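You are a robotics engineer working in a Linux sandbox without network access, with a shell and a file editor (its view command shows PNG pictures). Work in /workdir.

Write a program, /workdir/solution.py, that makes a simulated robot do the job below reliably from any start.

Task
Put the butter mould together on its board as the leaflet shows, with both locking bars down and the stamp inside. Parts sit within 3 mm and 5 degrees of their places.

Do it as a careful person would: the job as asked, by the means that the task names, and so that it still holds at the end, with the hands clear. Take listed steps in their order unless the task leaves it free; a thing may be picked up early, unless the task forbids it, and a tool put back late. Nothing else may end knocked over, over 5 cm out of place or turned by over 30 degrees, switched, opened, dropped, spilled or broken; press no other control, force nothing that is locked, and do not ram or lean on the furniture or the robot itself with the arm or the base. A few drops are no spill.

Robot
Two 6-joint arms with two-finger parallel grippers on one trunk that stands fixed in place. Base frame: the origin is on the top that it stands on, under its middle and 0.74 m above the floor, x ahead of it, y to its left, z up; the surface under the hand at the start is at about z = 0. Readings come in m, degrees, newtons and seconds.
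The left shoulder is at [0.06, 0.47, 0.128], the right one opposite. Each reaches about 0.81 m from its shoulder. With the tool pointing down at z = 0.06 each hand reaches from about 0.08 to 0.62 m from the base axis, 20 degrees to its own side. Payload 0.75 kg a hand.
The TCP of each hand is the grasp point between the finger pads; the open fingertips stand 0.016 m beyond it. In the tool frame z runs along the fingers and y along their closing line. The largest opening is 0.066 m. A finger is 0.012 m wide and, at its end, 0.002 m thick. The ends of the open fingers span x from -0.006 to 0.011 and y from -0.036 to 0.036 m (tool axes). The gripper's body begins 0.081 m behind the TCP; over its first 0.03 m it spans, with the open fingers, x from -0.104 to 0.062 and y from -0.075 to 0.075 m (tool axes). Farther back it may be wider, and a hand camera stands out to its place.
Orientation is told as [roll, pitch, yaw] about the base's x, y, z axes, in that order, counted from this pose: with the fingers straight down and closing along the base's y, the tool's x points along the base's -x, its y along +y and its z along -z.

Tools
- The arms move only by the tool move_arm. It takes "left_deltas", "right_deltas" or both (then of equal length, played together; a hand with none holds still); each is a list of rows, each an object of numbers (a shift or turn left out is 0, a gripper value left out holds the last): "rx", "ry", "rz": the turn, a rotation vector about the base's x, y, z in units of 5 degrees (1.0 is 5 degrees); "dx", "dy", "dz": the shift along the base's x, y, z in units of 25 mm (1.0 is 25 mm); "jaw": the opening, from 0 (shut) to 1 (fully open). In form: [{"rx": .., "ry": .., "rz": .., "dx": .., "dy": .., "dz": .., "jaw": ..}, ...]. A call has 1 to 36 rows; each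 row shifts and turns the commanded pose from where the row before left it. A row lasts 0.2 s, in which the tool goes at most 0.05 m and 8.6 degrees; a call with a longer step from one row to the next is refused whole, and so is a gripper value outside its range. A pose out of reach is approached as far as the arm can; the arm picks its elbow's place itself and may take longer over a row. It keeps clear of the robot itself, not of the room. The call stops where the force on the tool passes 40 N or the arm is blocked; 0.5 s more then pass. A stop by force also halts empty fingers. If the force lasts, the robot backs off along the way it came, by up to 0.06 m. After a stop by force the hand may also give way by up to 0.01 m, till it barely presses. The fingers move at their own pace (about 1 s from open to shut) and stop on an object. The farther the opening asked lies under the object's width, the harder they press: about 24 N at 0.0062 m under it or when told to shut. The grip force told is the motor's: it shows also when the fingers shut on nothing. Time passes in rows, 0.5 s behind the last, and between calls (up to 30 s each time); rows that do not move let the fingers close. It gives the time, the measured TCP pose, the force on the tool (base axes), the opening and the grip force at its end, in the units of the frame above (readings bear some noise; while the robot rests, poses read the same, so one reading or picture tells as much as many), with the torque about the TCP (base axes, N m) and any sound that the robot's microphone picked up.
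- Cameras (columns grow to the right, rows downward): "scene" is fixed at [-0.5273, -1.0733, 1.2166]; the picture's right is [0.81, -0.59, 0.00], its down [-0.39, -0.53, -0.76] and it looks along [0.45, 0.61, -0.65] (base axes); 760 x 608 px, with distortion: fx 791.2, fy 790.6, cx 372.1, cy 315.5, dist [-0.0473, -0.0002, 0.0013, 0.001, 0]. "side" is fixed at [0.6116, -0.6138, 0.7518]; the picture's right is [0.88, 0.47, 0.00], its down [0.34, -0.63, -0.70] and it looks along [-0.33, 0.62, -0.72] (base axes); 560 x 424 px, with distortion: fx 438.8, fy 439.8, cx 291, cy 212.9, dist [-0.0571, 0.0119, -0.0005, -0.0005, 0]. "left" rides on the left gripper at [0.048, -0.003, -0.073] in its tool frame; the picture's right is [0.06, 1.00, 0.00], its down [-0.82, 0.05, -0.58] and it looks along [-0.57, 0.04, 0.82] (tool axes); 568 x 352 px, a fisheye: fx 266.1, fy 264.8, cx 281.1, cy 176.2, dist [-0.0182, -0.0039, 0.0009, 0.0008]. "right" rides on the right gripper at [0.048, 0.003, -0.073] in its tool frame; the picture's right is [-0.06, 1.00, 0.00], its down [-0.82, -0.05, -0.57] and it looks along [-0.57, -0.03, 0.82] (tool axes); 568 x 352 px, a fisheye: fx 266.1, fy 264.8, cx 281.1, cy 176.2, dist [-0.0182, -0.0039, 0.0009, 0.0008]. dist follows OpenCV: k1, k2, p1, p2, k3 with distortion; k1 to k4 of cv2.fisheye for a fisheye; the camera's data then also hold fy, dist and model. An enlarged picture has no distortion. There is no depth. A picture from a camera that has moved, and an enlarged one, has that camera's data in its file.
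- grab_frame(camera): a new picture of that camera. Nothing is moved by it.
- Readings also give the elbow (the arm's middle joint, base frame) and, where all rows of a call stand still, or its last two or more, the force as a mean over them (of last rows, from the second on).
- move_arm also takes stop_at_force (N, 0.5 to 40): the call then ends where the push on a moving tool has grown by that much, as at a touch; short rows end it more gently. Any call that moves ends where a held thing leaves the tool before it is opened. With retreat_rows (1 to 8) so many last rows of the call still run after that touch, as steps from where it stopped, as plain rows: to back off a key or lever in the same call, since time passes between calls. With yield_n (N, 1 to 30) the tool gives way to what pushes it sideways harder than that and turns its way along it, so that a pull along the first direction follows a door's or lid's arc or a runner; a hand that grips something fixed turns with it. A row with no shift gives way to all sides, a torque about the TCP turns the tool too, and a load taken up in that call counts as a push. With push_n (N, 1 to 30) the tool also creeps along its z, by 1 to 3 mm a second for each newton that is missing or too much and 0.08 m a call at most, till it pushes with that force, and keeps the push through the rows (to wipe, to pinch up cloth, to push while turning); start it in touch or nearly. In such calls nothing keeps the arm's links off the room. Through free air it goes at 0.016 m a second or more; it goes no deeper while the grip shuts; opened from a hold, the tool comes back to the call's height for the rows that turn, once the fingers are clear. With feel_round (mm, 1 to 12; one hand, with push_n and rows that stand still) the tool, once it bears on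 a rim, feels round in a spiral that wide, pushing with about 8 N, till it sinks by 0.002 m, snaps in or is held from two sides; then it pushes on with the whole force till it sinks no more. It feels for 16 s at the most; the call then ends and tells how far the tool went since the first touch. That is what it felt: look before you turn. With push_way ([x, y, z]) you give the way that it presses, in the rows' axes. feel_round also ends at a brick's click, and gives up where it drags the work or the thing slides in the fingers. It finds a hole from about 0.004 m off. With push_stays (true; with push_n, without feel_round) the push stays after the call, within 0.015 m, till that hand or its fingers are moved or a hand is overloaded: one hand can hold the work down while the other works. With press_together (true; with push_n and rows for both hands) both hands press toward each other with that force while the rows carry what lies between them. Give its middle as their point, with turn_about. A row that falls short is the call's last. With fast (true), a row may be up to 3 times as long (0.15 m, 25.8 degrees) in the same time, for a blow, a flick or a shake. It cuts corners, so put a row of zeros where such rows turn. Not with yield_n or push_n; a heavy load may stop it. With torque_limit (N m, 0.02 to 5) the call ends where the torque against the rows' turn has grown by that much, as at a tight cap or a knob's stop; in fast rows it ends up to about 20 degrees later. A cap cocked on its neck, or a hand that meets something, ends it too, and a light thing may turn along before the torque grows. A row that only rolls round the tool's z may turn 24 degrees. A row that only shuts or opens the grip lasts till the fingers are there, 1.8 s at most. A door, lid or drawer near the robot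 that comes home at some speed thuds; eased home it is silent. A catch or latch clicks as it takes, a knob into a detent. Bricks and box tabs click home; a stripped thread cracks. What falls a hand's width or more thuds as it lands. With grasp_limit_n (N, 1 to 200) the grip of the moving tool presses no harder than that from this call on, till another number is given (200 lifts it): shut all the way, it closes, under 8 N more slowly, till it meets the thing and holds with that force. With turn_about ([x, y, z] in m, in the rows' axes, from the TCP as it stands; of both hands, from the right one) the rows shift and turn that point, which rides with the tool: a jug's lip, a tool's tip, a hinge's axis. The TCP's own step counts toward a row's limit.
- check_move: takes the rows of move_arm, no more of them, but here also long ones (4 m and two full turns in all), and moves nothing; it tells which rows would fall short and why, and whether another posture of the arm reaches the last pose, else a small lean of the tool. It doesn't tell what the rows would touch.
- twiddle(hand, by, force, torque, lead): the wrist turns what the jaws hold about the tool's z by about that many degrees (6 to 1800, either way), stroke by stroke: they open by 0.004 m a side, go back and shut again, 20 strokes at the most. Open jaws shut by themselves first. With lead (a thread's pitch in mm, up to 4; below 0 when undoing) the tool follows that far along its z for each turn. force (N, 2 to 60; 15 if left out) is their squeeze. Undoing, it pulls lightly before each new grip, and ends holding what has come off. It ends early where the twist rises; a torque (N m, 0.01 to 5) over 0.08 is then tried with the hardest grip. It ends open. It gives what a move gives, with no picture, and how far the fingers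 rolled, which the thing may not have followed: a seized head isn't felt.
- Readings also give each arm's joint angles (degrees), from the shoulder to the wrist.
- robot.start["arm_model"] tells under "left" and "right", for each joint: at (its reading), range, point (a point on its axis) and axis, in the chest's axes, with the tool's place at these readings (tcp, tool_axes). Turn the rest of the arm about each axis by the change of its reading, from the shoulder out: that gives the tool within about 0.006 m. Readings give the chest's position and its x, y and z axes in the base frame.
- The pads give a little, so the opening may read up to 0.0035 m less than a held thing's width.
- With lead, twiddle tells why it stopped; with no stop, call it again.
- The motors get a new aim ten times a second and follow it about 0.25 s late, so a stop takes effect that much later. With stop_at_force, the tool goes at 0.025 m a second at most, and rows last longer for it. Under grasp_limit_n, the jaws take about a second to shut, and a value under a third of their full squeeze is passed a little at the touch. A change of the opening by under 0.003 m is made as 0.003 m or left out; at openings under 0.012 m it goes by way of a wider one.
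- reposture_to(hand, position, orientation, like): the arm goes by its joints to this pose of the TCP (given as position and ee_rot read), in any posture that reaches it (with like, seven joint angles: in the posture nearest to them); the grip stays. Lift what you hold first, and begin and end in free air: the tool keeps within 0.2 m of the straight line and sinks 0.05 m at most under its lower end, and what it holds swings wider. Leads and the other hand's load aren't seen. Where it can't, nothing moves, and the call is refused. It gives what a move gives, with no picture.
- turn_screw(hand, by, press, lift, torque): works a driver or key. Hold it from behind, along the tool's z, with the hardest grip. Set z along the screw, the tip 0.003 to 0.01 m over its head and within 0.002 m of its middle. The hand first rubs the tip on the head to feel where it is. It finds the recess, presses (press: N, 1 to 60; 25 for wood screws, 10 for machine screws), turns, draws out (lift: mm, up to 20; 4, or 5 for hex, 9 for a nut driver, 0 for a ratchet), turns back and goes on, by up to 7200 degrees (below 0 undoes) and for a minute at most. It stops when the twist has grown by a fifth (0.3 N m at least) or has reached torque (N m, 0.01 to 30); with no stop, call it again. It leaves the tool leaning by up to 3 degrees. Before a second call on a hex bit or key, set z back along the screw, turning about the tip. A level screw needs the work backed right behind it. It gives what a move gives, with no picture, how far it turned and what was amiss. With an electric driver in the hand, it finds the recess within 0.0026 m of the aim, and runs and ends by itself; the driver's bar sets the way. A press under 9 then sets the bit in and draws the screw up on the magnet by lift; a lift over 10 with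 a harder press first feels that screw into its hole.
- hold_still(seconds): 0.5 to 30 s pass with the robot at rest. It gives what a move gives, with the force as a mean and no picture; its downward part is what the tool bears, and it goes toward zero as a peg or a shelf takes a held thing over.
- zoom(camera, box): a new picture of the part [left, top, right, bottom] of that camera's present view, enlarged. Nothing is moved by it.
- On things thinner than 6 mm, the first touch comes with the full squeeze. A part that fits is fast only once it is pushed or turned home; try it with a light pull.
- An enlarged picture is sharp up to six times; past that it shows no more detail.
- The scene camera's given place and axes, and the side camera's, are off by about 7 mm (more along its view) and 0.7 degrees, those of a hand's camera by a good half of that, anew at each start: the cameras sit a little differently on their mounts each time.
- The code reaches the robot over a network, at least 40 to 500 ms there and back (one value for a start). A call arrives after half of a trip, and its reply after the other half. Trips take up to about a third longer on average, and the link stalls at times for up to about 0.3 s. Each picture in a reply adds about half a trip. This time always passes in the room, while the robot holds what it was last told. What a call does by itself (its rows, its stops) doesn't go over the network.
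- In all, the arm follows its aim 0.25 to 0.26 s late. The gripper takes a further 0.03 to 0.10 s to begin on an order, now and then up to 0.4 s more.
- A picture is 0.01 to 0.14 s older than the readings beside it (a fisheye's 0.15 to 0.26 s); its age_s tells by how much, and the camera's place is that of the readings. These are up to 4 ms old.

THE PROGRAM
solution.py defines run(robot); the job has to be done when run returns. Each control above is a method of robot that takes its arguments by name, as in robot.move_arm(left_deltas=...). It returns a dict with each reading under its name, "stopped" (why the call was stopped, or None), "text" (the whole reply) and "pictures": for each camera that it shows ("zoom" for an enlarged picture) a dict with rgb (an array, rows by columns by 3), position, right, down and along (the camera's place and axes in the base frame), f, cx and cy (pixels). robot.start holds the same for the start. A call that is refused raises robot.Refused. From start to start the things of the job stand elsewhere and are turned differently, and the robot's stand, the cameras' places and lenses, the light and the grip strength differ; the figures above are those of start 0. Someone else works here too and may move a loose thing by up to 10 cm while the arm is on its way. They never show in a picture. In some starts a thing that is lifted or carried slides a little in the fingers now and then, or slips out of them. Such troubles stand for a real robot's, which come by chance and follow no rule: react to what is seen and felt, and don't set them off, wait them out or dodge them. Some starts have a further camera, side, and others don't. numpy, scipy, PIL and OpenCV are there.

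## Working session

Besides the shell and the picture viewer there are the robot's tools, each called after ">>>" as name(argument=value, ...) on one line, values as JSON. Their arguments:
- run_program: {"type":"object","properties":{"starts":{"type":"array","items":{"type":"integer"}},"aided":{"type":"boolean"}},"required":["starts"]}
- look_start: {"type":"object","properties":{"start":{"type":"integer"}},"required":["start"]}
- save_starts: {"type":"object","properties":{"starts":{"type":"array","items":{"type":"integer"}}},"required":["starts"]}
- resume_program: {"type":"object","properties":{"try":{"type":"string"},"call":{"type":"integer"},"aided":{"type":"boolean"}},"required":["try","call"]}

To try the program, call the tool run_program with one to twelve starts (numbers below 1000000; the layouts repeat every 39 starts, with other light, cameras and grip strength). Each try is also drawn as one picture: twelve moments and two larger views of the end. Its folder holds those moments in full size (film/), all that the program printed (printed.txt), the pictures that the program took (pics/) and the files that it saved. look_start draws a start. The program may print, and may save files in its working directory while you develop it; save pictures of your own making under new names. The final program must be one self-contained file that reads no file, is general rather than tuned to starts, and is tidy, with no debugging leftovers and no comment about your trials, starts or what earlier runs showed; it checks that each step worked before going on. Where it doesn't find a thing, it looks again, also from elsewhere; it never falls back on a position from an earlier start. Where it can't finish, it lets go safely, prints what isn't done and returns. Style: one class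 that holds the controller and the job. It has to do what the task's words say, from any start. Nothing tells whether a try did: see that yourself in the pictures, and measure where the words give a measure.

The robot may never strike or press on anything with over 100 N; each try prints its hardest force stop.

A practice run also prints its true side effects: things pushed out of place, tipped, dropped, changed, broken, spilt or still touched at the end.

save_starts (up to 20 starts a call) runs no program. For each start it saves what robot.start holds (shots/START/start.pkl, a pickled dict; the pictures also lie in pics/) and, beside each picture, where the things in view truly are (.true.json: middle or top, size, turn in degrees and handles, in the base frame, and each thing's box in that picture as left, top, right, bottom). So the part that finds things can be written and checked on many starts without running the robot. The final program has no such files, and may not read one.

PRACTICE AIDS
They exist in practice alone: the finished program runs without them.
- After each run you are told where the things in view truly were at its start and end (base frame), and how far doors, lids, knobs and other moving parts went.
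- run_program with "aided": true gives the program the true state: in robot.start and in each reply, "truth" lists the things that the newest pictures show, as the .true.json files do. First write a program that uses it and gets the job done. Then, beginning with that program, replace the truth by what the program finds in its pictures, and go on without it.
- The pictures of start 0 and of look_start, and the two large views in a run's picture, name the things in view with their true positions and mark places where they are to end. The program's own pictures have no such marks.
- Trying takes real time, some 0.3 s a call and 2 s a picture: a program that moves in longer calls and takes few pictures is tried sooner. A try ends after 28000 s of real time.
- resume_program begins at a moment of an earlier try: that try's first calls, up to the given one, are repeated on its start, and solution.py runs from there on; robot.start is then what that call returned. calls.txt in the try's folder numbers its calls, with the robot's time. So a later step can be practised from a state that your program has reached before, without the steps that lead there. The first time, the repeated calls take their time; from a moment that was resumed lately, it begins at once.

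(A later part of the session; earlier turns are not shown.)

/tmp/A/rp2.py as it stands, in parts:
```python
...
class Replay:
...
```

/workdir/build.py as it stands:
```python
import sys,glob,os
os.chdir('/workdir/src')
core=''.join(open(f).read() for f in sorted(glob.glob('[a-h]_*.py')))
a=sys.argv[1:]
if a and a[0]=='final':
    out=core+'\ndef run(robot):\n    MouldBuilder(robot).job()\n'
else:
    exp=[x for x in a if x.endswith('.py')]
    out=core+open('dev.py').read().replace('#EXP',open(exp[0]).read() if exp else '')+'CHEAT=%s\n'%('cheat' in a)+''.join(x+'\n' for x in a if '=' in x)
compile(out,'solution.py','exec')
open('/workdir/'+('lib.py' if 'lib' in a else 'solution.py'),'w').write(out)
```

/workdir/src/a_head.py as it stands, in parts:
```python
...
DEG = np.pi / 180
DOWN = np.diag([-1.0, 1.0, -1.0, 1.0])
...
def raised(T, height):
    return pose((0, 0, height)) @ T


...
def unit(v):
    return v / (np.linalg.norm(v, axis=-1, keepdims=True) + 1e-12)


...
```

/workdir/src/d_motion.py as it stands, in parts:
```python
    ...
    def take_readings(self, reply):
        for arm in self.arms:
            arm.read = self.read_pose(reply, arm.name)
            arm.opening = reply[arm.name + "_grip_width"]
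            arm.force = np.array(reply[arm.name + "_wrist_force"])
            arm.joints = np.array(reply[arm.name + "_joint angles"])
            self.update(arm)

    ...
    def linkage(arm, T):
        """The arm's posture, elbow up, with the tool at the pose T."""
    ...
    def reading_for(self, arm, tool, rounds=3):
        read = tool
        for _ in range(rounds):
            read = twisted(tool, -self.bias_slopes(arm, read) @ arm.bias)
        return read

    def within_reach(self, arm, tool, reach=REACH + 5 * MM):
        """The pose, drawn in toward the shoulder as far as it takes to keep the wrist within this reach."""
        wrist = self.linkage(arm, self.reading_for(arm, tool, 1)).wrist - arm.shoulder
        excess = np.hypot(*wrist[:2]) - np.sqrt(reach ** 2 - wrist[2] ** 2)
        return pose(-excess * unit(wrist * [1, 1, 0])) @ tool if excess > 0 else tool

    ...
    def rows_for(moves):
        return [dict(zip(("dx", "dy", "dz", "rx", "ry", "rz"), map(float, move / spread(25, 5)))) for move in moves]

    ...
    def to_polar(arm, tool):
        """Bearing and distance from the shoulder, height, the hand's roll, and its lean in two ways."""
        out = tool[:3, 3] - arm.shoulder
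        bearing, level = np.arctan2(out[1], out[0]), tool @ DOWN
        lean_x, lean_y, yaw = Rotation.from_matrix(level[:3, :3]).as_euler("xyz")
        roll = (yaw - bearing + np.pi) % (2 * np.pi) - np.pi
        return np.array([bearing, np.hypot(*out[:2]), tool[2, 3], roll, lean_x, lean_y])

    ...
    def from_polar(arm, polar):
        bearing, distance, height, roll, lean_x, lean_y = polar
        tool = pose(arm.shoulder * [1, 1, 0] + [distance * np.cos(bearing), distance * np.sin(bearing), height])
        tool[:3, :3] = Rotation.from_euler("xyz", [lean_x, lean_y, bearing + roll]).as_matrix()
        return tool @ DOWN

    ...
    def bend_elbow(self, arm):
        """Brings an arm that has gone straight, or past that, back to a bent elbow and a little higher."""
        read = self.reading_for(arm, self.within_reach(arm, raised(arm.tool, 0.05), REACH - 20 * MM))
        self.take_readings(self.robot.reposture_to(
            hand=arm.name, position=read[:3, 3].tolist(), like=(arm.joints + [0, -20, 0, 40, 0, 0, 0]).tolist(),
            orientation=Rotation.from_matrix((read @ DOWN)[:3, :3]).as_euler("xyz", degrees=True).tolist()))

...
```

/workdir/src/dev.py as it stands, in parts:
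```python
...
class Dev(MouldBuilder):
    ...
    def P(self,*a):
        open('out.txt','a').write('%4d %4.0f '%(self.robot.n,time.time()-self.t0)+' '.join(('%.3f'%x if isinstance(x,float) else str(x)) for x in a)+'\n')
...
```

```bash
cd /workdir; grep -v step runs/040_start373/out.txt | cut -c1-520 | head -60; sed -n 1,400p runs/040_start373/calls.txt | tail -5
```

```text
 497    2 BEND [ 51.6  54.3   0.   10.4  11.6  89.9 -32. ] [0.422 0.052 0.207]
 498    5 BENT [ 51.7  55.3   0.    2.1  11.8 103.6 -30.6] [0.398 0.022 0.227] 2] | right_position: [0.3981, 0.0224, 0.2266] | right_ee_rot: [-1.2, -21.9, 87.2] | right_wrist_force: [0.4, 0.7, -0.9] | right_torque: [0.02, -0.03, 0.03] | right_grip_width: 0.0152 | right_grip_force: 33.2 | right_joint angles: [51.7, 55.3, 0.0, 2.1, 11.8, 103.6, -30.6] | right_elbow: [0.234, -0.2499, 0.25] | chest position: [-0.0001, 0.0001, 0.1282] | chest axes: [[1.0, 0.0, 0.0], [0.0, 1.0, 0.0], [0.0, 0.0, 1.0]]
 498   13 PLAN bar right lean 22>40 up [ 0.31 -0.05  0.95] [20.  0. 24.] from [0.399 0.023] to [0.188 0.188 0.   ] RELAY
 500   26 SAY Looking again: the right arm finds no way.
 500   26 BEND [ 92.6  63.2   0.    6.8 -34.2  87.   35.8] [0.142 0.177 0.162]
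 501   28 BENT [ 92.6  63.4   0.    6.7 -34.5  96.1  32.2] [0.144 0.147 0.15 ]  | right_position: [0.1443, 0.1473, 0.1501] | right_ee_rot: [-21.3, -30.1, 58.1] | right_wrist_force: [-0.4, 12.8, 1.6] | right_torque: [0.07, 0.01, 0.02] | right_grip_width: 0.0152 | right_grip_force: 32.8 | right_joint angles: [92.6, 63.4, 0.0, 6.7, -34.5, 96.1, 32.2] | right_elbow: [0.046, -0.1749, 0.2089] | chest position: [-0.0001, 0.0001, 0.1282] | chest axes: [[1.0, 0.0, 0.0], [0.0, 1.0, 0.0], [0.0, 0.0, 1.0]]
 512   54 SCAN sssllrrxxx lost [] bo(253,4,71) st(450,281,46) ba(168,142,-135 up[0.21 0.29 0.93])
 512   60 PLAN bar right lean 32>40 up [0.21 0.29 0.93] [20.  0. 24.] from [0.168 0.142] to [0.124 0.216 0.   ] RELAY
 514   75 SAY Looking again: the right arm finds no way.
 514   75 BEND [86.9 56.3  0.   4.9 -3.4 84.3  7.9] [0.108 0.187 0.225]
 515   77 BENT [86.9 55.   0.   4.8 -3.1 94.8  7.1] [0.105 0.153 0.223] 0.432] | right_position: [0.1049, 0.1533, 0.2226] | right_ee_rot: [0.4, -25.6, 78.7] | right_wrist_force: [1.1, 8.9, 2.7] | right_torque: [0.03, 0.04, -0.03] | right_grip_width: 0.0152 | right_grip_force: 32.7 | right_joint angles: [86.9, 55.0, 0.0, 4.8, -3.1, 94.8, 7.1] | right_elbow: [0.0751, -0.191, 0.251] | chest position: [-0.0001, 0.0001, 0.1282] | chest axes: [[1.0, 0.0, 0.0], [0.0, 1.0, 0.0], [0.0, 0.0, 1.0]]
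 525  100 SCAN sssllrrxxx lost [] bo(252,5,71) st(450,281,46) ba(111,154,-98 up[ 0.29 -0.06  0.95])
 525  111 PLAN bar right lean 23>40 up [ 0.29 -0.06  0.95] [20.  0. 24.] from [0.111 0.154] to [0.416 0.112 0.   ] RELAY
 527  131   STOPPED stopped in row 16 (right hand): the arm was blocked; the commanded pose is now the measured one stopped in row 16 (right hand): the arm was blocked; the commanded pose is now the measured one
 527  131 SAY Looking again: stopped in row 16 (right hand): the arm was blocked; the commanded pose is now the measured one.
 527  131 BEND [ 49.2  60.9   0.    1.3  27.4  87.2 -37.1] [0.414 0.08  0.21 ]
 528  133 BENT [ 49.3  57.3   0.    2.1  27.7  96.1 -35.2] [0.391 0.056 0.231] n: [0.3909, 0.0555, 0.2308] | right_ee_rot: [5.8, -35.4, 91.6] | right_wrist_force: [0.5, 0.4, -1.5] | right_torque: [-0.01, -0.04, 0.0] | right_grip_width: 0.0152 | right_grip_force: 33.5 | right_joint angles: [49.3, 57.3, 0.0, 2.1, 27.7, 96.1, -35.2] | right_elbow: [0.246, -0.2541, 0.2399] | chest position: [-0.0001, 0.0001, 0.1282] | chest axes: [[1.0, 0.0, 0.0], [0.0, 1.0, 0.0], [0.0, 0.0, 1.0]] | stops so far: 1
 538  157 SCAN sssllrrxxx lost [] bo(252,5,71) st(450,282,46) ba(388,62,-82 up[ 0.05 -0.14  0.99])
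 538  160 PLAN bar right lean 38>40 up [ 0.05 -0.14  0.99] [20.  0. 24.] from [0.388 0.062] to [0.132 0.2   0.   ] RELAY
 540  173   STOPPED stopped in row 15 (right hand): the arm was blocked; the commanded pose is now the measured one stopped in row 15 (right hand): the arm was blocked; the commanded pose is now the measured one
 540  173 SAY Looking again: stopped in row 15 (right hand): the arm was blocked; the commanded pose is now the measured one.
 540  173 BEND [ 49.1  57.    0.    2.5  27.8  95.9 -35. ] [0.392 0.055 0.232]
 541  176 BENT [ 49.2  53.6   0.    2.1  28.3 105.1 -32.3] [0.368 0.027 0.258] : [0.368, 0.0268, 0.2579] | right_ee_rot: [9.5, -30.7, 91.1] | right_wrist_force: [0.4, 0.6, -1.8] | right_torque: [0.01, -0.03, -0.01] | right_grip_width: 0.0152 | right_grip_force: 33.0 | right_joint angles: [49.2, 53.6, 0.0, 2.1, 28.3, 105.1, -32.3] | right_elbow: [0.2408, -0.2601, 0.258] | chest position: [-0.0001, 0.0001, 0.1282] | chest axes: [[1.0, 0.0, 0.0], [0.0, 1.0, 0.0], [0.0, 0.0, 1.0]] | stops so far: 2
 551  202 SCAN sssllrrxxx lost [] bo(252,5,71) st(450,282,46) ba(363,30,-80 up[ 0.13 -0.19  0.97])
 551  208 PLAN bar right lean 34>40 up [ 0.13 -0.19  0.97] [20.  0. 24.] from [0.363 0.03 ] to [0.108 0.18  0.   ] RELAY
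 553  224 SAY Looking again: the right arm finds no way.
 553  224 BEND [ 80.6  63.2   0.    3.7  20.7  90.2 -38.5] [0.096 0.176 0.155]
 554  226 BENT [ 80.6  62.4   0.    3.6  21.3  98.8 -37.7] [0.09  0.148 0.156] ion: [0.0898, 0.148, 0.1562] | right_ee_rot: [6.1, -24.8, 123.1] | right_wrist_force: [2.2, 6.4, 0.9] | right_torque: [0.03, -0.03, 0.01] | right_grip_width: 0.0152 | right_grip_force: 32.8 | right_joint angles: [80.6, 62.4, 0.0, 3.6, 21.3, 98.8, -37.7] | right_elbow: [0.108, -0.181, 0.2138] | chest position: [-0.0001, 0.0001, 0.1282] | chest axes: [[1.0, 0.0, 0.0], [0.0, 1.0, 0.0], [0.0, 0.0, 1.0]] | stops so far: 2
 564  243 SCAN sssllxxx lost [] bo(252,5,71) st(450,282,46) ba(87,143,-50 up[ 0.28 -0.17  0.95])
 564  247 PLAN bar right lean 26>40 up [ 0.28 -0.17  0.95] [20.  0. 24.] from [0.087 0.143] to [0.056 0.212 0.   ] RELAY
 566  258 SAY Looking again: the right arm finds no way.
 566  258 BEND [ 89.9  61.2   0.    6.    4.1  82.8 -17. ] [0.047 0.198 0.164]
 567  260 BENT [ 89.9  61.1   0.    5.9   4.5  93.  -17. ] [0.046 0.166 0.151]  [0.0455, 0.1659, 0.1511] | right_ee_rot: [-1.9, -20.4, 108.3] | right_wrist_force: [-0.5, 10.6, 2.1] | right_torque: [0.01, 0.01, -0.03] | right_grip_width: 0.0148 | right_grip_force: 32.9 | right_joint angles: [89.9, 61.1, 0.0, 5.9, 4.5, 93.0, -17.0] | right_elbow: [0.0608, -0.1789, 0.221] | chest position: [-0.0001, 0.0001, 0.1282] | chest axes: [[1.0, 0.0, 0.0], [0.0, 1.0, 0.0], [0.0, 0.0, 1.0]] | stops so far: 2
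 577  278 SCAN sssllxxx lost [] bo(253,5,71) st(450,281,46) ba(50,161,-70 up[ 0.48 -0.04  0.88])
 577  281 PLAN bar right lean 12>40 up [ 0.48 -0.04  0.88] [20.  0. 24.] from [0.05  0.161] to [0.12 0.2  0.  ] RELAY
 579  298 SAY Looking again: the right arm finds no way.
 579  298 BEND [ 84.3  58.9   0.    4.6   1.8  83.  -10.5] [0.12  0.194 0.2  ]
 580  300 BENT [ 84.3  57.6   0.    4.3   2.1  93.2 -10.7] [0.115 0.162 0.199] ion: [0.1153, 0.1615, 0.1988] | right_ee_rot: [-2.9, -24.8, 96.2] | right_wrist_force: [-0.2, 8.2, 3.0] | right_torque: [0.0, 0.0, -0.05] | right_grip_width: 0.0148 | right_grip_force: 33.2 | right_joint angles: [84.3, 57.6, 0.0, 4.3, 2.1, 93.2, -10.7] | right_elbow: [0.088, -0.1861, 0.2389] | chest position: [-0.0001, 0.0001, 0.1282] | chest axes: [[1.0, 0.0, 0.0], [0.0, 1.0, 0.0], [0.0, 0.0, 1.0]] | stops so far: 2
 590  321 SCAN sssllrrxxx lost [] bo(252,5,72) st(450,281,46) ba(120,162,-83 up[ 0.29 -0.02  0.96])
 590  331 PLAN bar right lean 23>40 up [ 0.29 -0.02  0.96] [20.  0. 24.] from [0.12  0.162] to [0.4  0.06 0.  ] RELAY
 592  349   STOPPED stopped in row 16 (right hand): the arm was blocked; the commanded pose is now the measured one stopped in row 16 (right hand): the arm was blocked; the commanded pose is now the measured one
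 592  349 SAY Looking again: stopped in row 16 (right hand): the arm was blocked; the commanded pose is now the measured one.
 592  349 SAY Giving up: too many setbacks. Not in place: bar, stamp.
 592  349 BEND [ 84.3  56.4   0.    5.7   1.9  93.1 -10.8] [0.116 0.16  0.204]
 593  352 BENT [ 84.3  55.1   0.    4.3   2.  103.7 -10.9] [0.112 0.124 0.213] on: [0.1125, 0.1243, 0.2133] | right_ee_rot: [-1.5, -17.1, 96.1] | right_wrist_force: [0.5, 7.8, 2.4] | right_torque: [0.05, 0.06, -0.04] | right_grip_width: 0.0148 | right_grip_force: 32.6 | right_joint angles: [84.3, 55.1, 0.0, 4.3, 2.0, 103.7, -10.9] | right_elbow: [0.0879, -0.191, 0.251] | chest position: [-0.0001, 0.0001, 0.1282] | chest axes: [[1.0, 0.0, 0.0], [0.0, 1.0, 0.0], [0.0, 0.0, 1.0]] | stops so far: 3
 593  352 BEND [ 84.3  55.1   0.    4.3   2.  103.7 -10.9] [0.112 0.124 0.213]
 594  353 BENT [ 84.3  52.8   0.    4.1   2.1 113.3 -11. ] [0.109 0.088 0.229] : [0.1089, 0.0881, 0.2286] | right_ee_rot: [-0.1, -10.0, 96.2] | right_wrist_force: [1.0, 7.5, 2.5] | right_torque: [0.01, -0.03, -0.02] | right_grip_width: 0.0148 | right_grip_force: 33.2 | right_joint angles: [84.3, 52.8, 0.0, 4.1, 2.1, 113.3, -11.0] | right_elbow: [0.0868, -0.1959, 0.262] | chest position: [-0.0001, 0.0001, 0.1282] | chest axes: [[1.0, 0.0, 0.0], [0.0, 1.0, 0.0], [0.0, 0.0, 1.0]] | stops so far: 3
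 596  361   STOPPED stopped in row 24 (right hand): the arm was blocked; the commanded pose is now the measured one stopped in row 24 (right hand): the arm was blocked; the commanded pose is now the measured one
 596  361 SAY While clearing away: stopped in row 24 (right hand): the arm was blocked; the commanded pose is now the measured one.
 596  361 BEND [  54.6   52.5    0.     1.2  -23.7  126.9 -152.5] [ 0.406 -0.095  0.252]
 597  363 BENT [  54.6   23.     0.    49.1  -20.3  112.2 -146.6] [ 0.366 -0.149  0.285] 3665, -0.1492, 0.285] | right_ee_rot: [17.9, 8.0, -164.6] | right_wrist_force: [0.2, 2.5, 0.2] | right_torque: [-0.03, -0.01, -0.02] | right_grip_width: 0.0148 | right_grip_force: 33.3 | right_joint angles: [54.6, 23.0, 0.0, 49.1, -20.3, 112.2, -146.6] | right_elbow: [0.1592, -0.3301, 0.381] | chest position: [-0.0001, 0.0001, 0.1282] | chest axes: [[1.0, 0.0, 0.0], [0.0, 1.0, 0.0], [0.0, 0.0, 1.0]] | stops so far: 4
 603  381   look r 4 d [ -0.23  -0.26  -0.54 |  0.54   0.59  -1.00] grip [  1.40  -0.20  -5.16 | -0.12  -8.02   0.20] ba*0.80 en0.96 bo1.00 ba0.97 si0.99 en0.92
 608  396   look r 4 d [  0.75   0.75   0.80 | -0.00  -0.22   0.12] grip [  0.05   0.13  -0.01 | -0.21  -0.03  -0.15] ba*0.91 en0.87 bo1.00 si0.98 en0.85 ba1.00
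 615  411 SETDOWN [ 1.     0.003 -0.009] low -0.1 [-0.4 -1.4  4.7]
 621  430 END sim 1018.400 robot wall 338.159
396 597.9 s zoom
397 598.5 s zoom
398 602.9 s check_move
399 608.6 s move_arm
400 609.0 s zoom
```

```bash
cd /workdir; python3 - <<'EOF'
from rp2 import *
r=Replay('/workdir/runs/040_start373',0,0)
for n in (497,498,500,501,515,596,597):
    _,k,a,rep=r.rec[n]
    if k=='reposture_to': print(n,k,{x:np.round(y,3).tolist() if x!='hand' else y for x,y in a.items()})
    print(n,k,re.sub(r'(left_|chest|right_grip|right_torque|right_mean)[^\n]*\n','',rep['text'])[:700].replace('\n',' | '),rep.get('stopped'))
    print()
EOF
```

```text
497 hold_still t: 773.8 | right_position: [0.4217, 0.0517, 0.2066] | right_ee_rot: [-4.7, -27.5, 87.3] | right_wrist_force: [0.1, 0.4, 0.3] | right_joint angles: [51.6, 54.3, 0.0, 10.4, 11.6, 89.9, -32.0] | right_elbow: [0.2331, -0.252, 0.255] | chest axes: [[1.0, 0.0, 0.0], [0.0, 1.0, 0.0], [0.0, 0.0, 1.0]] None

498 reposture_to {'hand': 'right', 'position': [0.383, 0.001, 0.256], 'like': [51.6, 34.3, 0.0, 50.4, 11.6, 89.9, -32.0], 'orientation': [-4.955, -27.295, 88.045]}
498 reposture_to t: 775.6 | right_position: [0.3981, 0.0224, 0.2266] | right_ee_rot: [-1.2, -21.9, 87.2] | right_wrist_force: [0.4, 0.7, -0.9] | right_joint angles: [51.7, 55.3, 0.0, 2.1, 11.8, 103.6, -30.6] | right_elbow: [0.234, -0.2499, 0.25] | chest axes: [[1.0, 0.0, 0.0], [0.0, 1.0, 0.0], [0.0, 0.0, 1.0]] None

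500 move_arm t: 787.8 | right_position: [0.1423, 0.1772, 0.1621] | right_ee_rot: [-15.1, -38.3, 56.7] | right_wrist_force: [-0.5, 12.9, 4.1] | right_joint angles: [92.6, 63.2, 0.0, 6.8, -34.2, 87.0, 35.8] | right_elbow: [0.046, -0.1759, 0.2098] | right joints allow a turn about the tool's z of: [100.0, -240.0] | chest axes: [[1.0, 0.0, 0.0], [0.0, 1.0, 0.0], [0.0, 0.0, 1.0]] None

501 reposture_to {'hand': 'right', 'position': [0.144, 0.126, 0.212], 'like': [92.6, 43.2, 0.0, 46.8, -34.2, 87.0, 35.8], 'orientation': [-15.069, -38.215, 57.462]}
501 reposture_to t: 789.5 | right_position: [0.1443, 0.1473, 0.1501] | right_ee_rot: [-21.3, -30.1, 58.1] | right_wrist_force: [-0.4, 12.8, 1.6] | right_joint angles: [92.6, 63.4, 0.0, 6.7, -34.5, 96.1, 32.2] | right_elbow: [0.046, -0.1749, 0.2089] | chest axes: [[1.0, 0.0, 0.0], [0.0, 1.0, 0.0], [0.0, 0.0, 1.0]] None

515 reposture_to {'hand': 'right', 'position': [0.105, 0.124, 0.275], 'like': [86.9, 36.3, 0.0, 44.9, -3.4, 84.3, 7.9], 'orientation': [1.6, -34.7, 78.331]}
515 reposture_to t: 815.9 | right_position: [0.1049, 0.1533, 0.2226] | right_ee_rot: [0.4, -25.6, 78.7] | right_wrist_force: [1.1, 8.9, 2.7] | right_joint angles: [86.9, 55.0, 0.0, 4.8, -3.1, 94.8, 7.1] | right_elbow: [0.0751, -0.191, 0.251] | chest axes: [[1.0, 0.0, 0.0], [0.0, 1.0, 0.0], [0.0, 0.0, 1.0]] None

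596 move_arm t: 968.7 | right_position: [0.4055, -0.0949, 0.2518] | right_ee_rot: [16.2, 10.1, -165.8] | right_wrist_force: [-1.1, -1.2, -1.9] | right_joint angles: [54.6, 52.5, 0.0, 1.2, -23.7, 126.9, -152.5] | right_elbow: [0.2189, -0.246, 0.2629] | right joints allow a turn about the tool's z of: [0.0, 0.0] | stops so far: 4 | stopped in row 24 (right hand): the arm was blocked; the commanded pose is now the measured one stopped in row 24 (right hand): the arm was blocked; the commanded pose is now the measured one

597 reposture_to {'hand': 'right', 'position': [0.366, -0.154, 0.302], 'like': [54.6, 32.5, 0.0, 41.2, -23.7, 126.9, -152.5], 'orientation': [16.275, 10.149, -165.406]}
597 reposture_to t: 970.7 | right_position: [0.3665, -0.1492, 0.285] | right_ee_rot: [17.9, 8.0, -164.6] | right_wrist_force: [0.2, 2.5, 0.2] | right_joint angles: [54.6, 23.0, 0.0, 49.1, -20.3, 112.2, -146.6] | right_elbow: [0.1592, -0.3301, 0.381] | stops so far: 4 None
```

```bash
cd /workdir; cat > src/dev_exp14.py <<'EOF'
def job(self):
    arm=self.arms[1]
    self.take_readings(self.robot.hold_still(seconds=0.5))
    def show(tag): self.P(tag,arm.joints,np.round(arm.read[:3,3],3),self.robot.last['t'],self.robot.last['stopped'])
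    def rep(tag,tool,like=None):
        read=self.reading_for(arm,tool); k={} if like is None else dict(like=list(map(float,like)))
        try: self.take_readings(self.robot.reposture_to(hand=arm.name,position=read[:3,3].tolist(),orientation=Rotation.from_matrix((read@DOWN)[:3,:3]).as_euler("xyz",degrees=True).tolist(),**k))
        except self.robot.Refused as e: self.P('refused',e)
        show(tag+' to %s'%np.round(read[:3,3],3))
    show('start'); T=arm.tool
    for name in VARIANTS:
        if arm.joints[3]>20: break
        if name=='nolike': rep(name,self.within_reach(arm,raised(T,.05),.574))
        if name=='in10': rep(name,self.within_reach(arm,T,.50),arm.joints+[0,-35,0,70,0,-35,0])
        if name=='in20': rep(name,self.within_reach(arm,T,.42),arm.joints+[0,-45,0,90,0,-45,0])
        if name=='park': rep(name,self.from_polar(arm,[np.sign(arm.shoulder[1])*5*DEG,.26,.24,0,0,0]),[0,0,0,90,0,90,0])
Dev.job=job
EOF
python3 build.py dev_exp14.py "RESUME=('039_start373',496)" "VARIANTS=['nolike','in10','in20','park']"
```

```text
(no output)
```

>>> resume_program(try="039_start373", call=496)

```text
start 373: the program ran to its end; ended at 781 s after 5 calls; force stops 0; side effects: mould bar1 is still touched; picture: runs/041_start373/film.png
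truly, at the start (base frame, m): mould board middle [0.253, 0.001, 0.011], turned -109.0 degrees; grooved mould side middle [0.2, 0.245, 0.03], turned 35.0 degrees; mould end middle [0.143, -0.176, 0.026], turned -104.0 degrees; notched locking bar middle [0.412, -0.114, 0.014], turned -6.0 degrees; grooved mould side middle [0.339, 0.306, 0.03], turned 87.0 degrees; mould end middle [0.261, -0.177, 0.026], turned -95.0 degrees; notched locking bar middle [0.275, -0.349, 0.014], turned 122.0 degrees; butter stamp middle [0.451, 0.279, 0.042], turned -134.0 degrees; mould leaflet middle [0.613, -0.057, 0.133], turned -93.0 degrees
truly, at the end (base frame, m): mould board middle [0.253, 0.002, 0.011], turned -109.0 degrees; grooved mould side middle [0.217, 0.014, 0.044], turned -108.0 degrees; mould end middle [0.235, -0.051, 0.048], turned -109.0 degrees; notched locking bar middle [0.226, -0.078, 0.07], turned -109.0 degrees; grooved mould side middle [0.289, -0.011, 0.044], turned 71.0 degrees; mould end middle [0.27, 0.055, 0.048], turned -109.0 degrees; notched locking bar middle [0.561, -0.492, 0.281], turned -92.0 degrees; butter stamp middle [0.451, 0.279, 0.042], turned -134.0 degrees
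```

```bash
cd /workdir; cat runs/041_start373/out.txt | cut -c1-250
```

```text
 497    2 start [ 51.6  54.3   0.   10.4  11.6  89.9 -32. ] [0.422 0.052 0.207] 773.800 None
 498    4 nolike to [0.383 0.001 0.256] [ 51.7  55.3   0.    2.1  12.  103.3 -30.8] [0.398 0.024 0.226] 775.600 None
 499    6 in10 to [ 0.347 -0.044  0.206] [ 51.7  55.3   0.    2.   12.  103.3 -30.8] [0.399 0.024 0.227] 777.300 None
 500    8 in20 to [ 0.288 -0.12   0.206] [ 51.7  55.3   0.    2.   12.  103.3 -30.8] [0.399 0.023 0.228] 778.900 None
 501   11 park to [ 0.316 -0.496  0.242] [  1.3  46.    0.    0.8  -8.5 127.1  -1.7] [ 0.556 -0.482  0.302] 781.100 None
 501   11 END sim 781.100 robot wall 11.054
```

```bash
cd /workdir; python3 - <<'EOF'
s=open('/workdir/src/dev_exp14.py').read()
s=s.replace("Dev.job=job","""        if name=='here': rep(name,arm.tool)
        if name in('out','flip','in'):
            out=unit(self.linkage(arm,arm.read).wrist-arm.shoulder); down=unit(out*out[2]-[0,0,1])
            move={'out':[out*.02],'flip':[down*.045-out*.004,-out*.03],'in':[-out*.03]}[name]
            self.take_readings(self.robot.move_arm(right_deltas=self.rows_for([np.r_[m,0,0,0] for m in move]))); show(name)
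            self.P(re.findall(r'\\(row.*',self.robot.last['text']))
Dev.job=job""")
open('/workdir/src/dev_exp14.py','w').write(s)
EOF
python3 build.py dev_exp14.py "RESUME=('039_start373',496)" "VARIANTS=['nolike','here','out','flip','here','out','flip']"
```

```text
(no output)
```

>>> resume_program(try="039_start373", call=496)

```text
start 373: the program ran to its end; ended at 784 s after 8 calls; force stops 0; side effects: mould bar1 is still touched; picture: runs/042_start373/film.png
truly, at the start (base frame, m): mould board middle [0.253, 0.001, 0.011], turned -109.0 degrees; grooved mould side middle [0.2, 0.245, 0.03], turned 35.0 degrees; mould end middle [0.143, -0.176, 0.026], turned -104.0 degrees; notched locking bar middle [0.412, -0.114, 0.014], turned -6.0 degrees; grooved mould side middle [0.339, 0.306, 0.03], turned 87.0 degrees; mould end middle [0.261, -0.177, 0.026], turned -95.0 degrees; notched locking bar middle [0.275, -0.349, 0.014], turned 122.0 degrees; butter stamp middle [0.451, 0.279, 0.042], turned -134.0 degrees; mould leaflet middle [0.613, -0.057, 0.133], turned -93.0 degrees
truly, at the end (base frame, m): mould board middle [0.253, 0.002, 0.011], turned -109.0 degrees; grooved mould side middle [0.217, 0.014, 0.044], turned -108.0 degrees; mould end middle [0.235, -0.051, 0.048], turned -109.0 degrees; notched locking bar middle [0.226, -0.078, 0.07], turned -109.0 degrees; grooved mould side middle [0.289, -0.011, 0.044], turned 71.0 degrees; mould end middle [0.27, 0.055, 0.048], turned -109.0 degrees; notched locking bar middle [0.41, 0.033, 0.095], turned -2.0 degrees; butter stamp middle [0.451, 0.279, 0.042], turned -134.0 degrees; mould leaflet middle [0.613, -0.057, 0.133], turned -93.0 degrees
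```

```bash
cd /workdir; cat runs/042_start373/out.txt | cut -c1-250
```

```text
 497    2 start [ 51.6  54.3   0.   10.4  11.6  89.9 -32. ] [0.422 0.052 0.207] 773.800 None
 498    5 nolike to [0.383 0.001 0.256] [ 51.7  55.5   0.    2.1  11.8 103.  -30.6] [0.4   0.024 0.224] 775.600 None
 499    7 here to [0.4   0.024 0.224] [ 51.7  56.5   0.    2.   11.5 103.6 -30.5] [0.401 0.023 0.214] 777.300 None
 500      SHORT move_arm 1 rows: right hand out of reach, approached as far as the arm can: row 1 (row 1: the arm is stretched; short by 0.018 m and 0.0 degrees)
 500    8 out [ 51.7  55.5   0.    7.1  11.4 100.7 -31. ] [0.403 0.027 0.199] 778.400 None
 500    8 ['(row 1: the arm is stretched; short by 0.018 m and 0.0 degrees)']
 501    9 flip [ 51.6  60.9   0.    2.1  11.4 102.2 -31.3] [0.407 0.031 0.168] 779.800 None
 501    9 []
 502   11 here to [0.407 0.031 0.168] [ 51.6  62.1   0.    2.   11.2 102.7 -31.3] [0.407 0.029 0.156] 781.400 None
 503      SHORT move_arm 1 rows: right hand out of reach, approached as far as the arm can: row 1 (row 1: the arm is stretched; short by 0.018 m and 0.0 degrees)
 503   12 out [ 51.6  60.9   0.    7.2  11.2  99.9 -31.6] [0.409 0.032 0.142] 782.500 None
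 503   12 ['(row 1: the arm is stretched; short by 0.018 m and 0.0 degrees)']
 504   14 flip [ 51.6  66.4   0.    2.2  11.3 101.5 -31.8] [0.409 0.033 0.11 ] 783.900 None
 504   14 []
 504   14 END sim 783.900 robot wall 14.232
```

```bash
cd /workdir; python3 - <<'EOF'
s=open('/workdir/src/dev_exp14.py').read()
s=s.replace("Dev.job=job","""        if name=='mirror': rep(name,raised(arm.tool,.0),arm.joints+[0,-10,0,20,0,-10,0])
        if name=='m600': rep(name,self.within_reach(arm,raised(arm.tool,.01),.6),arm.joints+[0,-14,0,26,0,-12,0])
        if name=='m594': rep(name,self.within_reach(arm,raised(arm.tool,.01),.594),arm.joints+[0,-16,0,32,0,-16,0])
Dev.job=job""")
open('/workdir/src/dev_exp14.py','w').write(s)
EOF
python3 build.py dev_exp14.py "RESUME=('039_start373',496)" "VARIANTS=['mirror','m600','mirror','m600','m594']"; sed -i 's/if arm.joints\[3\]>20: break/if arm.joints[3]>17: break/' solution.py src/dev_exp14.py
```

```text
(no output)
```

>>> resume_program(try="039_start373", call=496)

```text
start 373: the program ran to its end; ended at 781 s after 6 calls; force stops 0; side effects: mould bar1 is still touched; picture: runs/043_start373/film.png
truly, at the start (base frame, m): mould board middle [0.253, 0.001, 0.011], turned -109.0 degrees; grooved mould side middle [0.2, 0.245, 0.03], turned 35.0 degrees; mould end middle [0.143, -0.176, 0.026], turned -104.0 degrees; notched locking bar middle [0.412, -0.114, 0.014], turned -6.0 degrees; grooved mould side middle [0.339, 0.306, 0.03], turned 87.0 degrees; mould end middle [0.261, -0.177, 0.026], turned -95.0 degrees; notched locking bar middle [0.275, -0.349, 0.014], turned 122.0 degrees; butter stamp middle [0.451, 0.279, 0.042], turned -134.0 degrees; mould leaflet middle [0.613, -0.057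, 0.133], turned -93.0 degrees
truly, at the end (base frame, m): mould board middle [0.253, 0.002, 0.011], turned -109.0 degrees; grooved mould side middle [0.217, 0.014, 0.044], turned -108.0 degrees; mould end middle [0.235, -0.051, 0.048], turned -109.0 degrees; notched locking bar middle [0.226, -0.078, 0.07], turned -109.0 degrees; grooved mould side middle [0.289, -0.011, 0.044], turned 71.0 degrees; mould end middle [0.27, 0.055, 0.048], turned -109.0 degrees; notched locking bar middle [0.408, 0.029, 0.156], turned -2.0 degrees; butter stamp middle [0.451, 0.279, 0.042], turned -134.0 degrees; mould leaflet middle [0.613, -0.057, 0.133], turned -93.0 degrees
```

```bash
cd /workdir; cat runs/043_start373/out.txt | cut -c1-250
```

```text
 497    3 start [ 51.6  54.3   0.   10.4  11.6  89.9 -32. ] [0.422 0.052 0.207] 773.800 None
 498    5 mirror to [0.422 0.052 0.207] [ 51.6  54.9   0.   10.9  11.5  89.9 -32. ] [0.422 0.052 0.196] 775.000 None
 499    7 m600 to [0.415 0.043 0.206] [ 51.6  59.    0.    2.2  11.4  96.5 -31.4] [0.417 0.044 0.194] 776.300 None
 500    8 mirror to [0.417 0.044 0.194] [ 51.6  60.    0.    3.6  11.3  96.1 -31.4] [0.418 0.045 0.176] 777.500 None
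 501   10 m600 to [0.412 0.037 0.186] [ 51.6  60.5   0.    2.2  11.1  99.2 -31.2] [0.413 0.038 0.175] 779.100 None
 502   12 m594 to [0.404 0.025 0.185] [ 51.6  60.6   0.    2.1  11.1 102.6 -31.2] [0.407 0.028 0.171] 780.400 None
 502   12 END sim 780.400 robot wall 11.549
```

```bash
cd /workdir; python3 - <<'EOF'
s=open('/workdir/src/dev_exp14.py').read()
s=s.replace("Dev.job=job","""        if name=='high':
            bearing,_,_,roll=self.to_polar(arm,arm.tool)[:4]
            rep(name,self.within_reach(arm,self.from_polar(arm,[bearing,.6,.33,roll,0,0]),.594))
Dev.job=job""")
open('/workdir/src/dev_exp14.py','w').write(s)
EOF
python3 build.py dev_exp14.py "RESUME=('039_start373',496)" "VARIANTS=['nolike','in20','high','high']"
```

```text
(no output)
```

```bash
cd /workdir; ls; tail -30 solution.py; cat dev_exp14.py
```

```text
a.txt
b.txt
build.py
dbg.py
e1.py
e2.py
e3.py
e4.py
ed.py
eq.py
fit31.pkl
harness.py
j1.py
j2.py
j3.py
lay.py
lay0.png
lay1.png
lib.py
m.png
m0.png
m1.png
m2.png
mc.py
mc1.pkl
mc1.txt
mc2.pkl
mc2.txt
mc3.py
meas.py
mont.py
old
p1.py
pics
pr.pkl
pr1.py
pr2.py
pr3.py
pr4.py
pr5.py
pr6.py
pr7.py
q1.py
q10.py
q11.py
q12.py
q13.py
q2.py
q3.py
q4.py
q5.py
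q6.py
q7.py
q8.py
q9.py
r5.sh
r6.sh
rp.py
rp2.py
runs
sag.py
shots
sol_034.py
solution.py
sp.py
src
src_013
src_022
src_029
src_032
src_033
src_037
src_039
st.sh
start0
stat1.py
sv.py
t1.py
t10.py
t11.py
t12.py
t13.py
t14.py
t15.py
t2.py
t3.py
t4.py
t5.py
t6.py
t7.py
t8.py
t9.py
tidy1.py
tl.py
tl2.py
vis.py
vs.py
        if name=='high':
            bearing,_,_,roll=self.to_polar(arm,arm.tool)[:4]
            rep(name,self.within_reach(arm,self.from_polar(arm,[bearing,.6,.33,roll,0,0]),.594))
Dev.job=job

KEEP=False
RESUME=None
SETBACKS=8
VERBOSE=False
def run(robot):
    if RESUME:
        d=Dev.__new__(Dev); vars(d).update(pickle.load(open('/workdir/runs/%s/o/state_%d.pkl'%RESUME,'rb'))); os.makedirs('o',exist_ok=True)
        d.robot=Spy(robot); d.robot.n=RESUME[1]; d.t0=time.time(); d.models={k:d.build_model(k) for k in SHAPES}; d.find_mount=lambda arm:None
        first=[1]; survey=d.survey; back=d.draw_back
        d.draw_back=lambda:None if d.robot.n==RESUME[1] else back()
        d.survey=lambda:None if d.robot.n==RESUME[1] and not d.lost else survey()
    else: d=Dev(robot)
    def say(*a,**k):
        if 'file' not in k: d.P('SAY',*a)
        builtins.print(*a,**k)
    globals()['print']=say
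    try:
        if CHEAT: d.cheat()
        d.job()
    except Exception:
        d.P(traceback.format_exc()); print(traceback.format_exc()[-600:])
    d.P('END sim',d.robot.last['t'],'robot wall',d.robot.wall)
CHEAT=False
RESUME=('039_start373',496)
VARIANTS=['nolike','in20','high','high']cat: dev_exp14.py: No such file or directory
```

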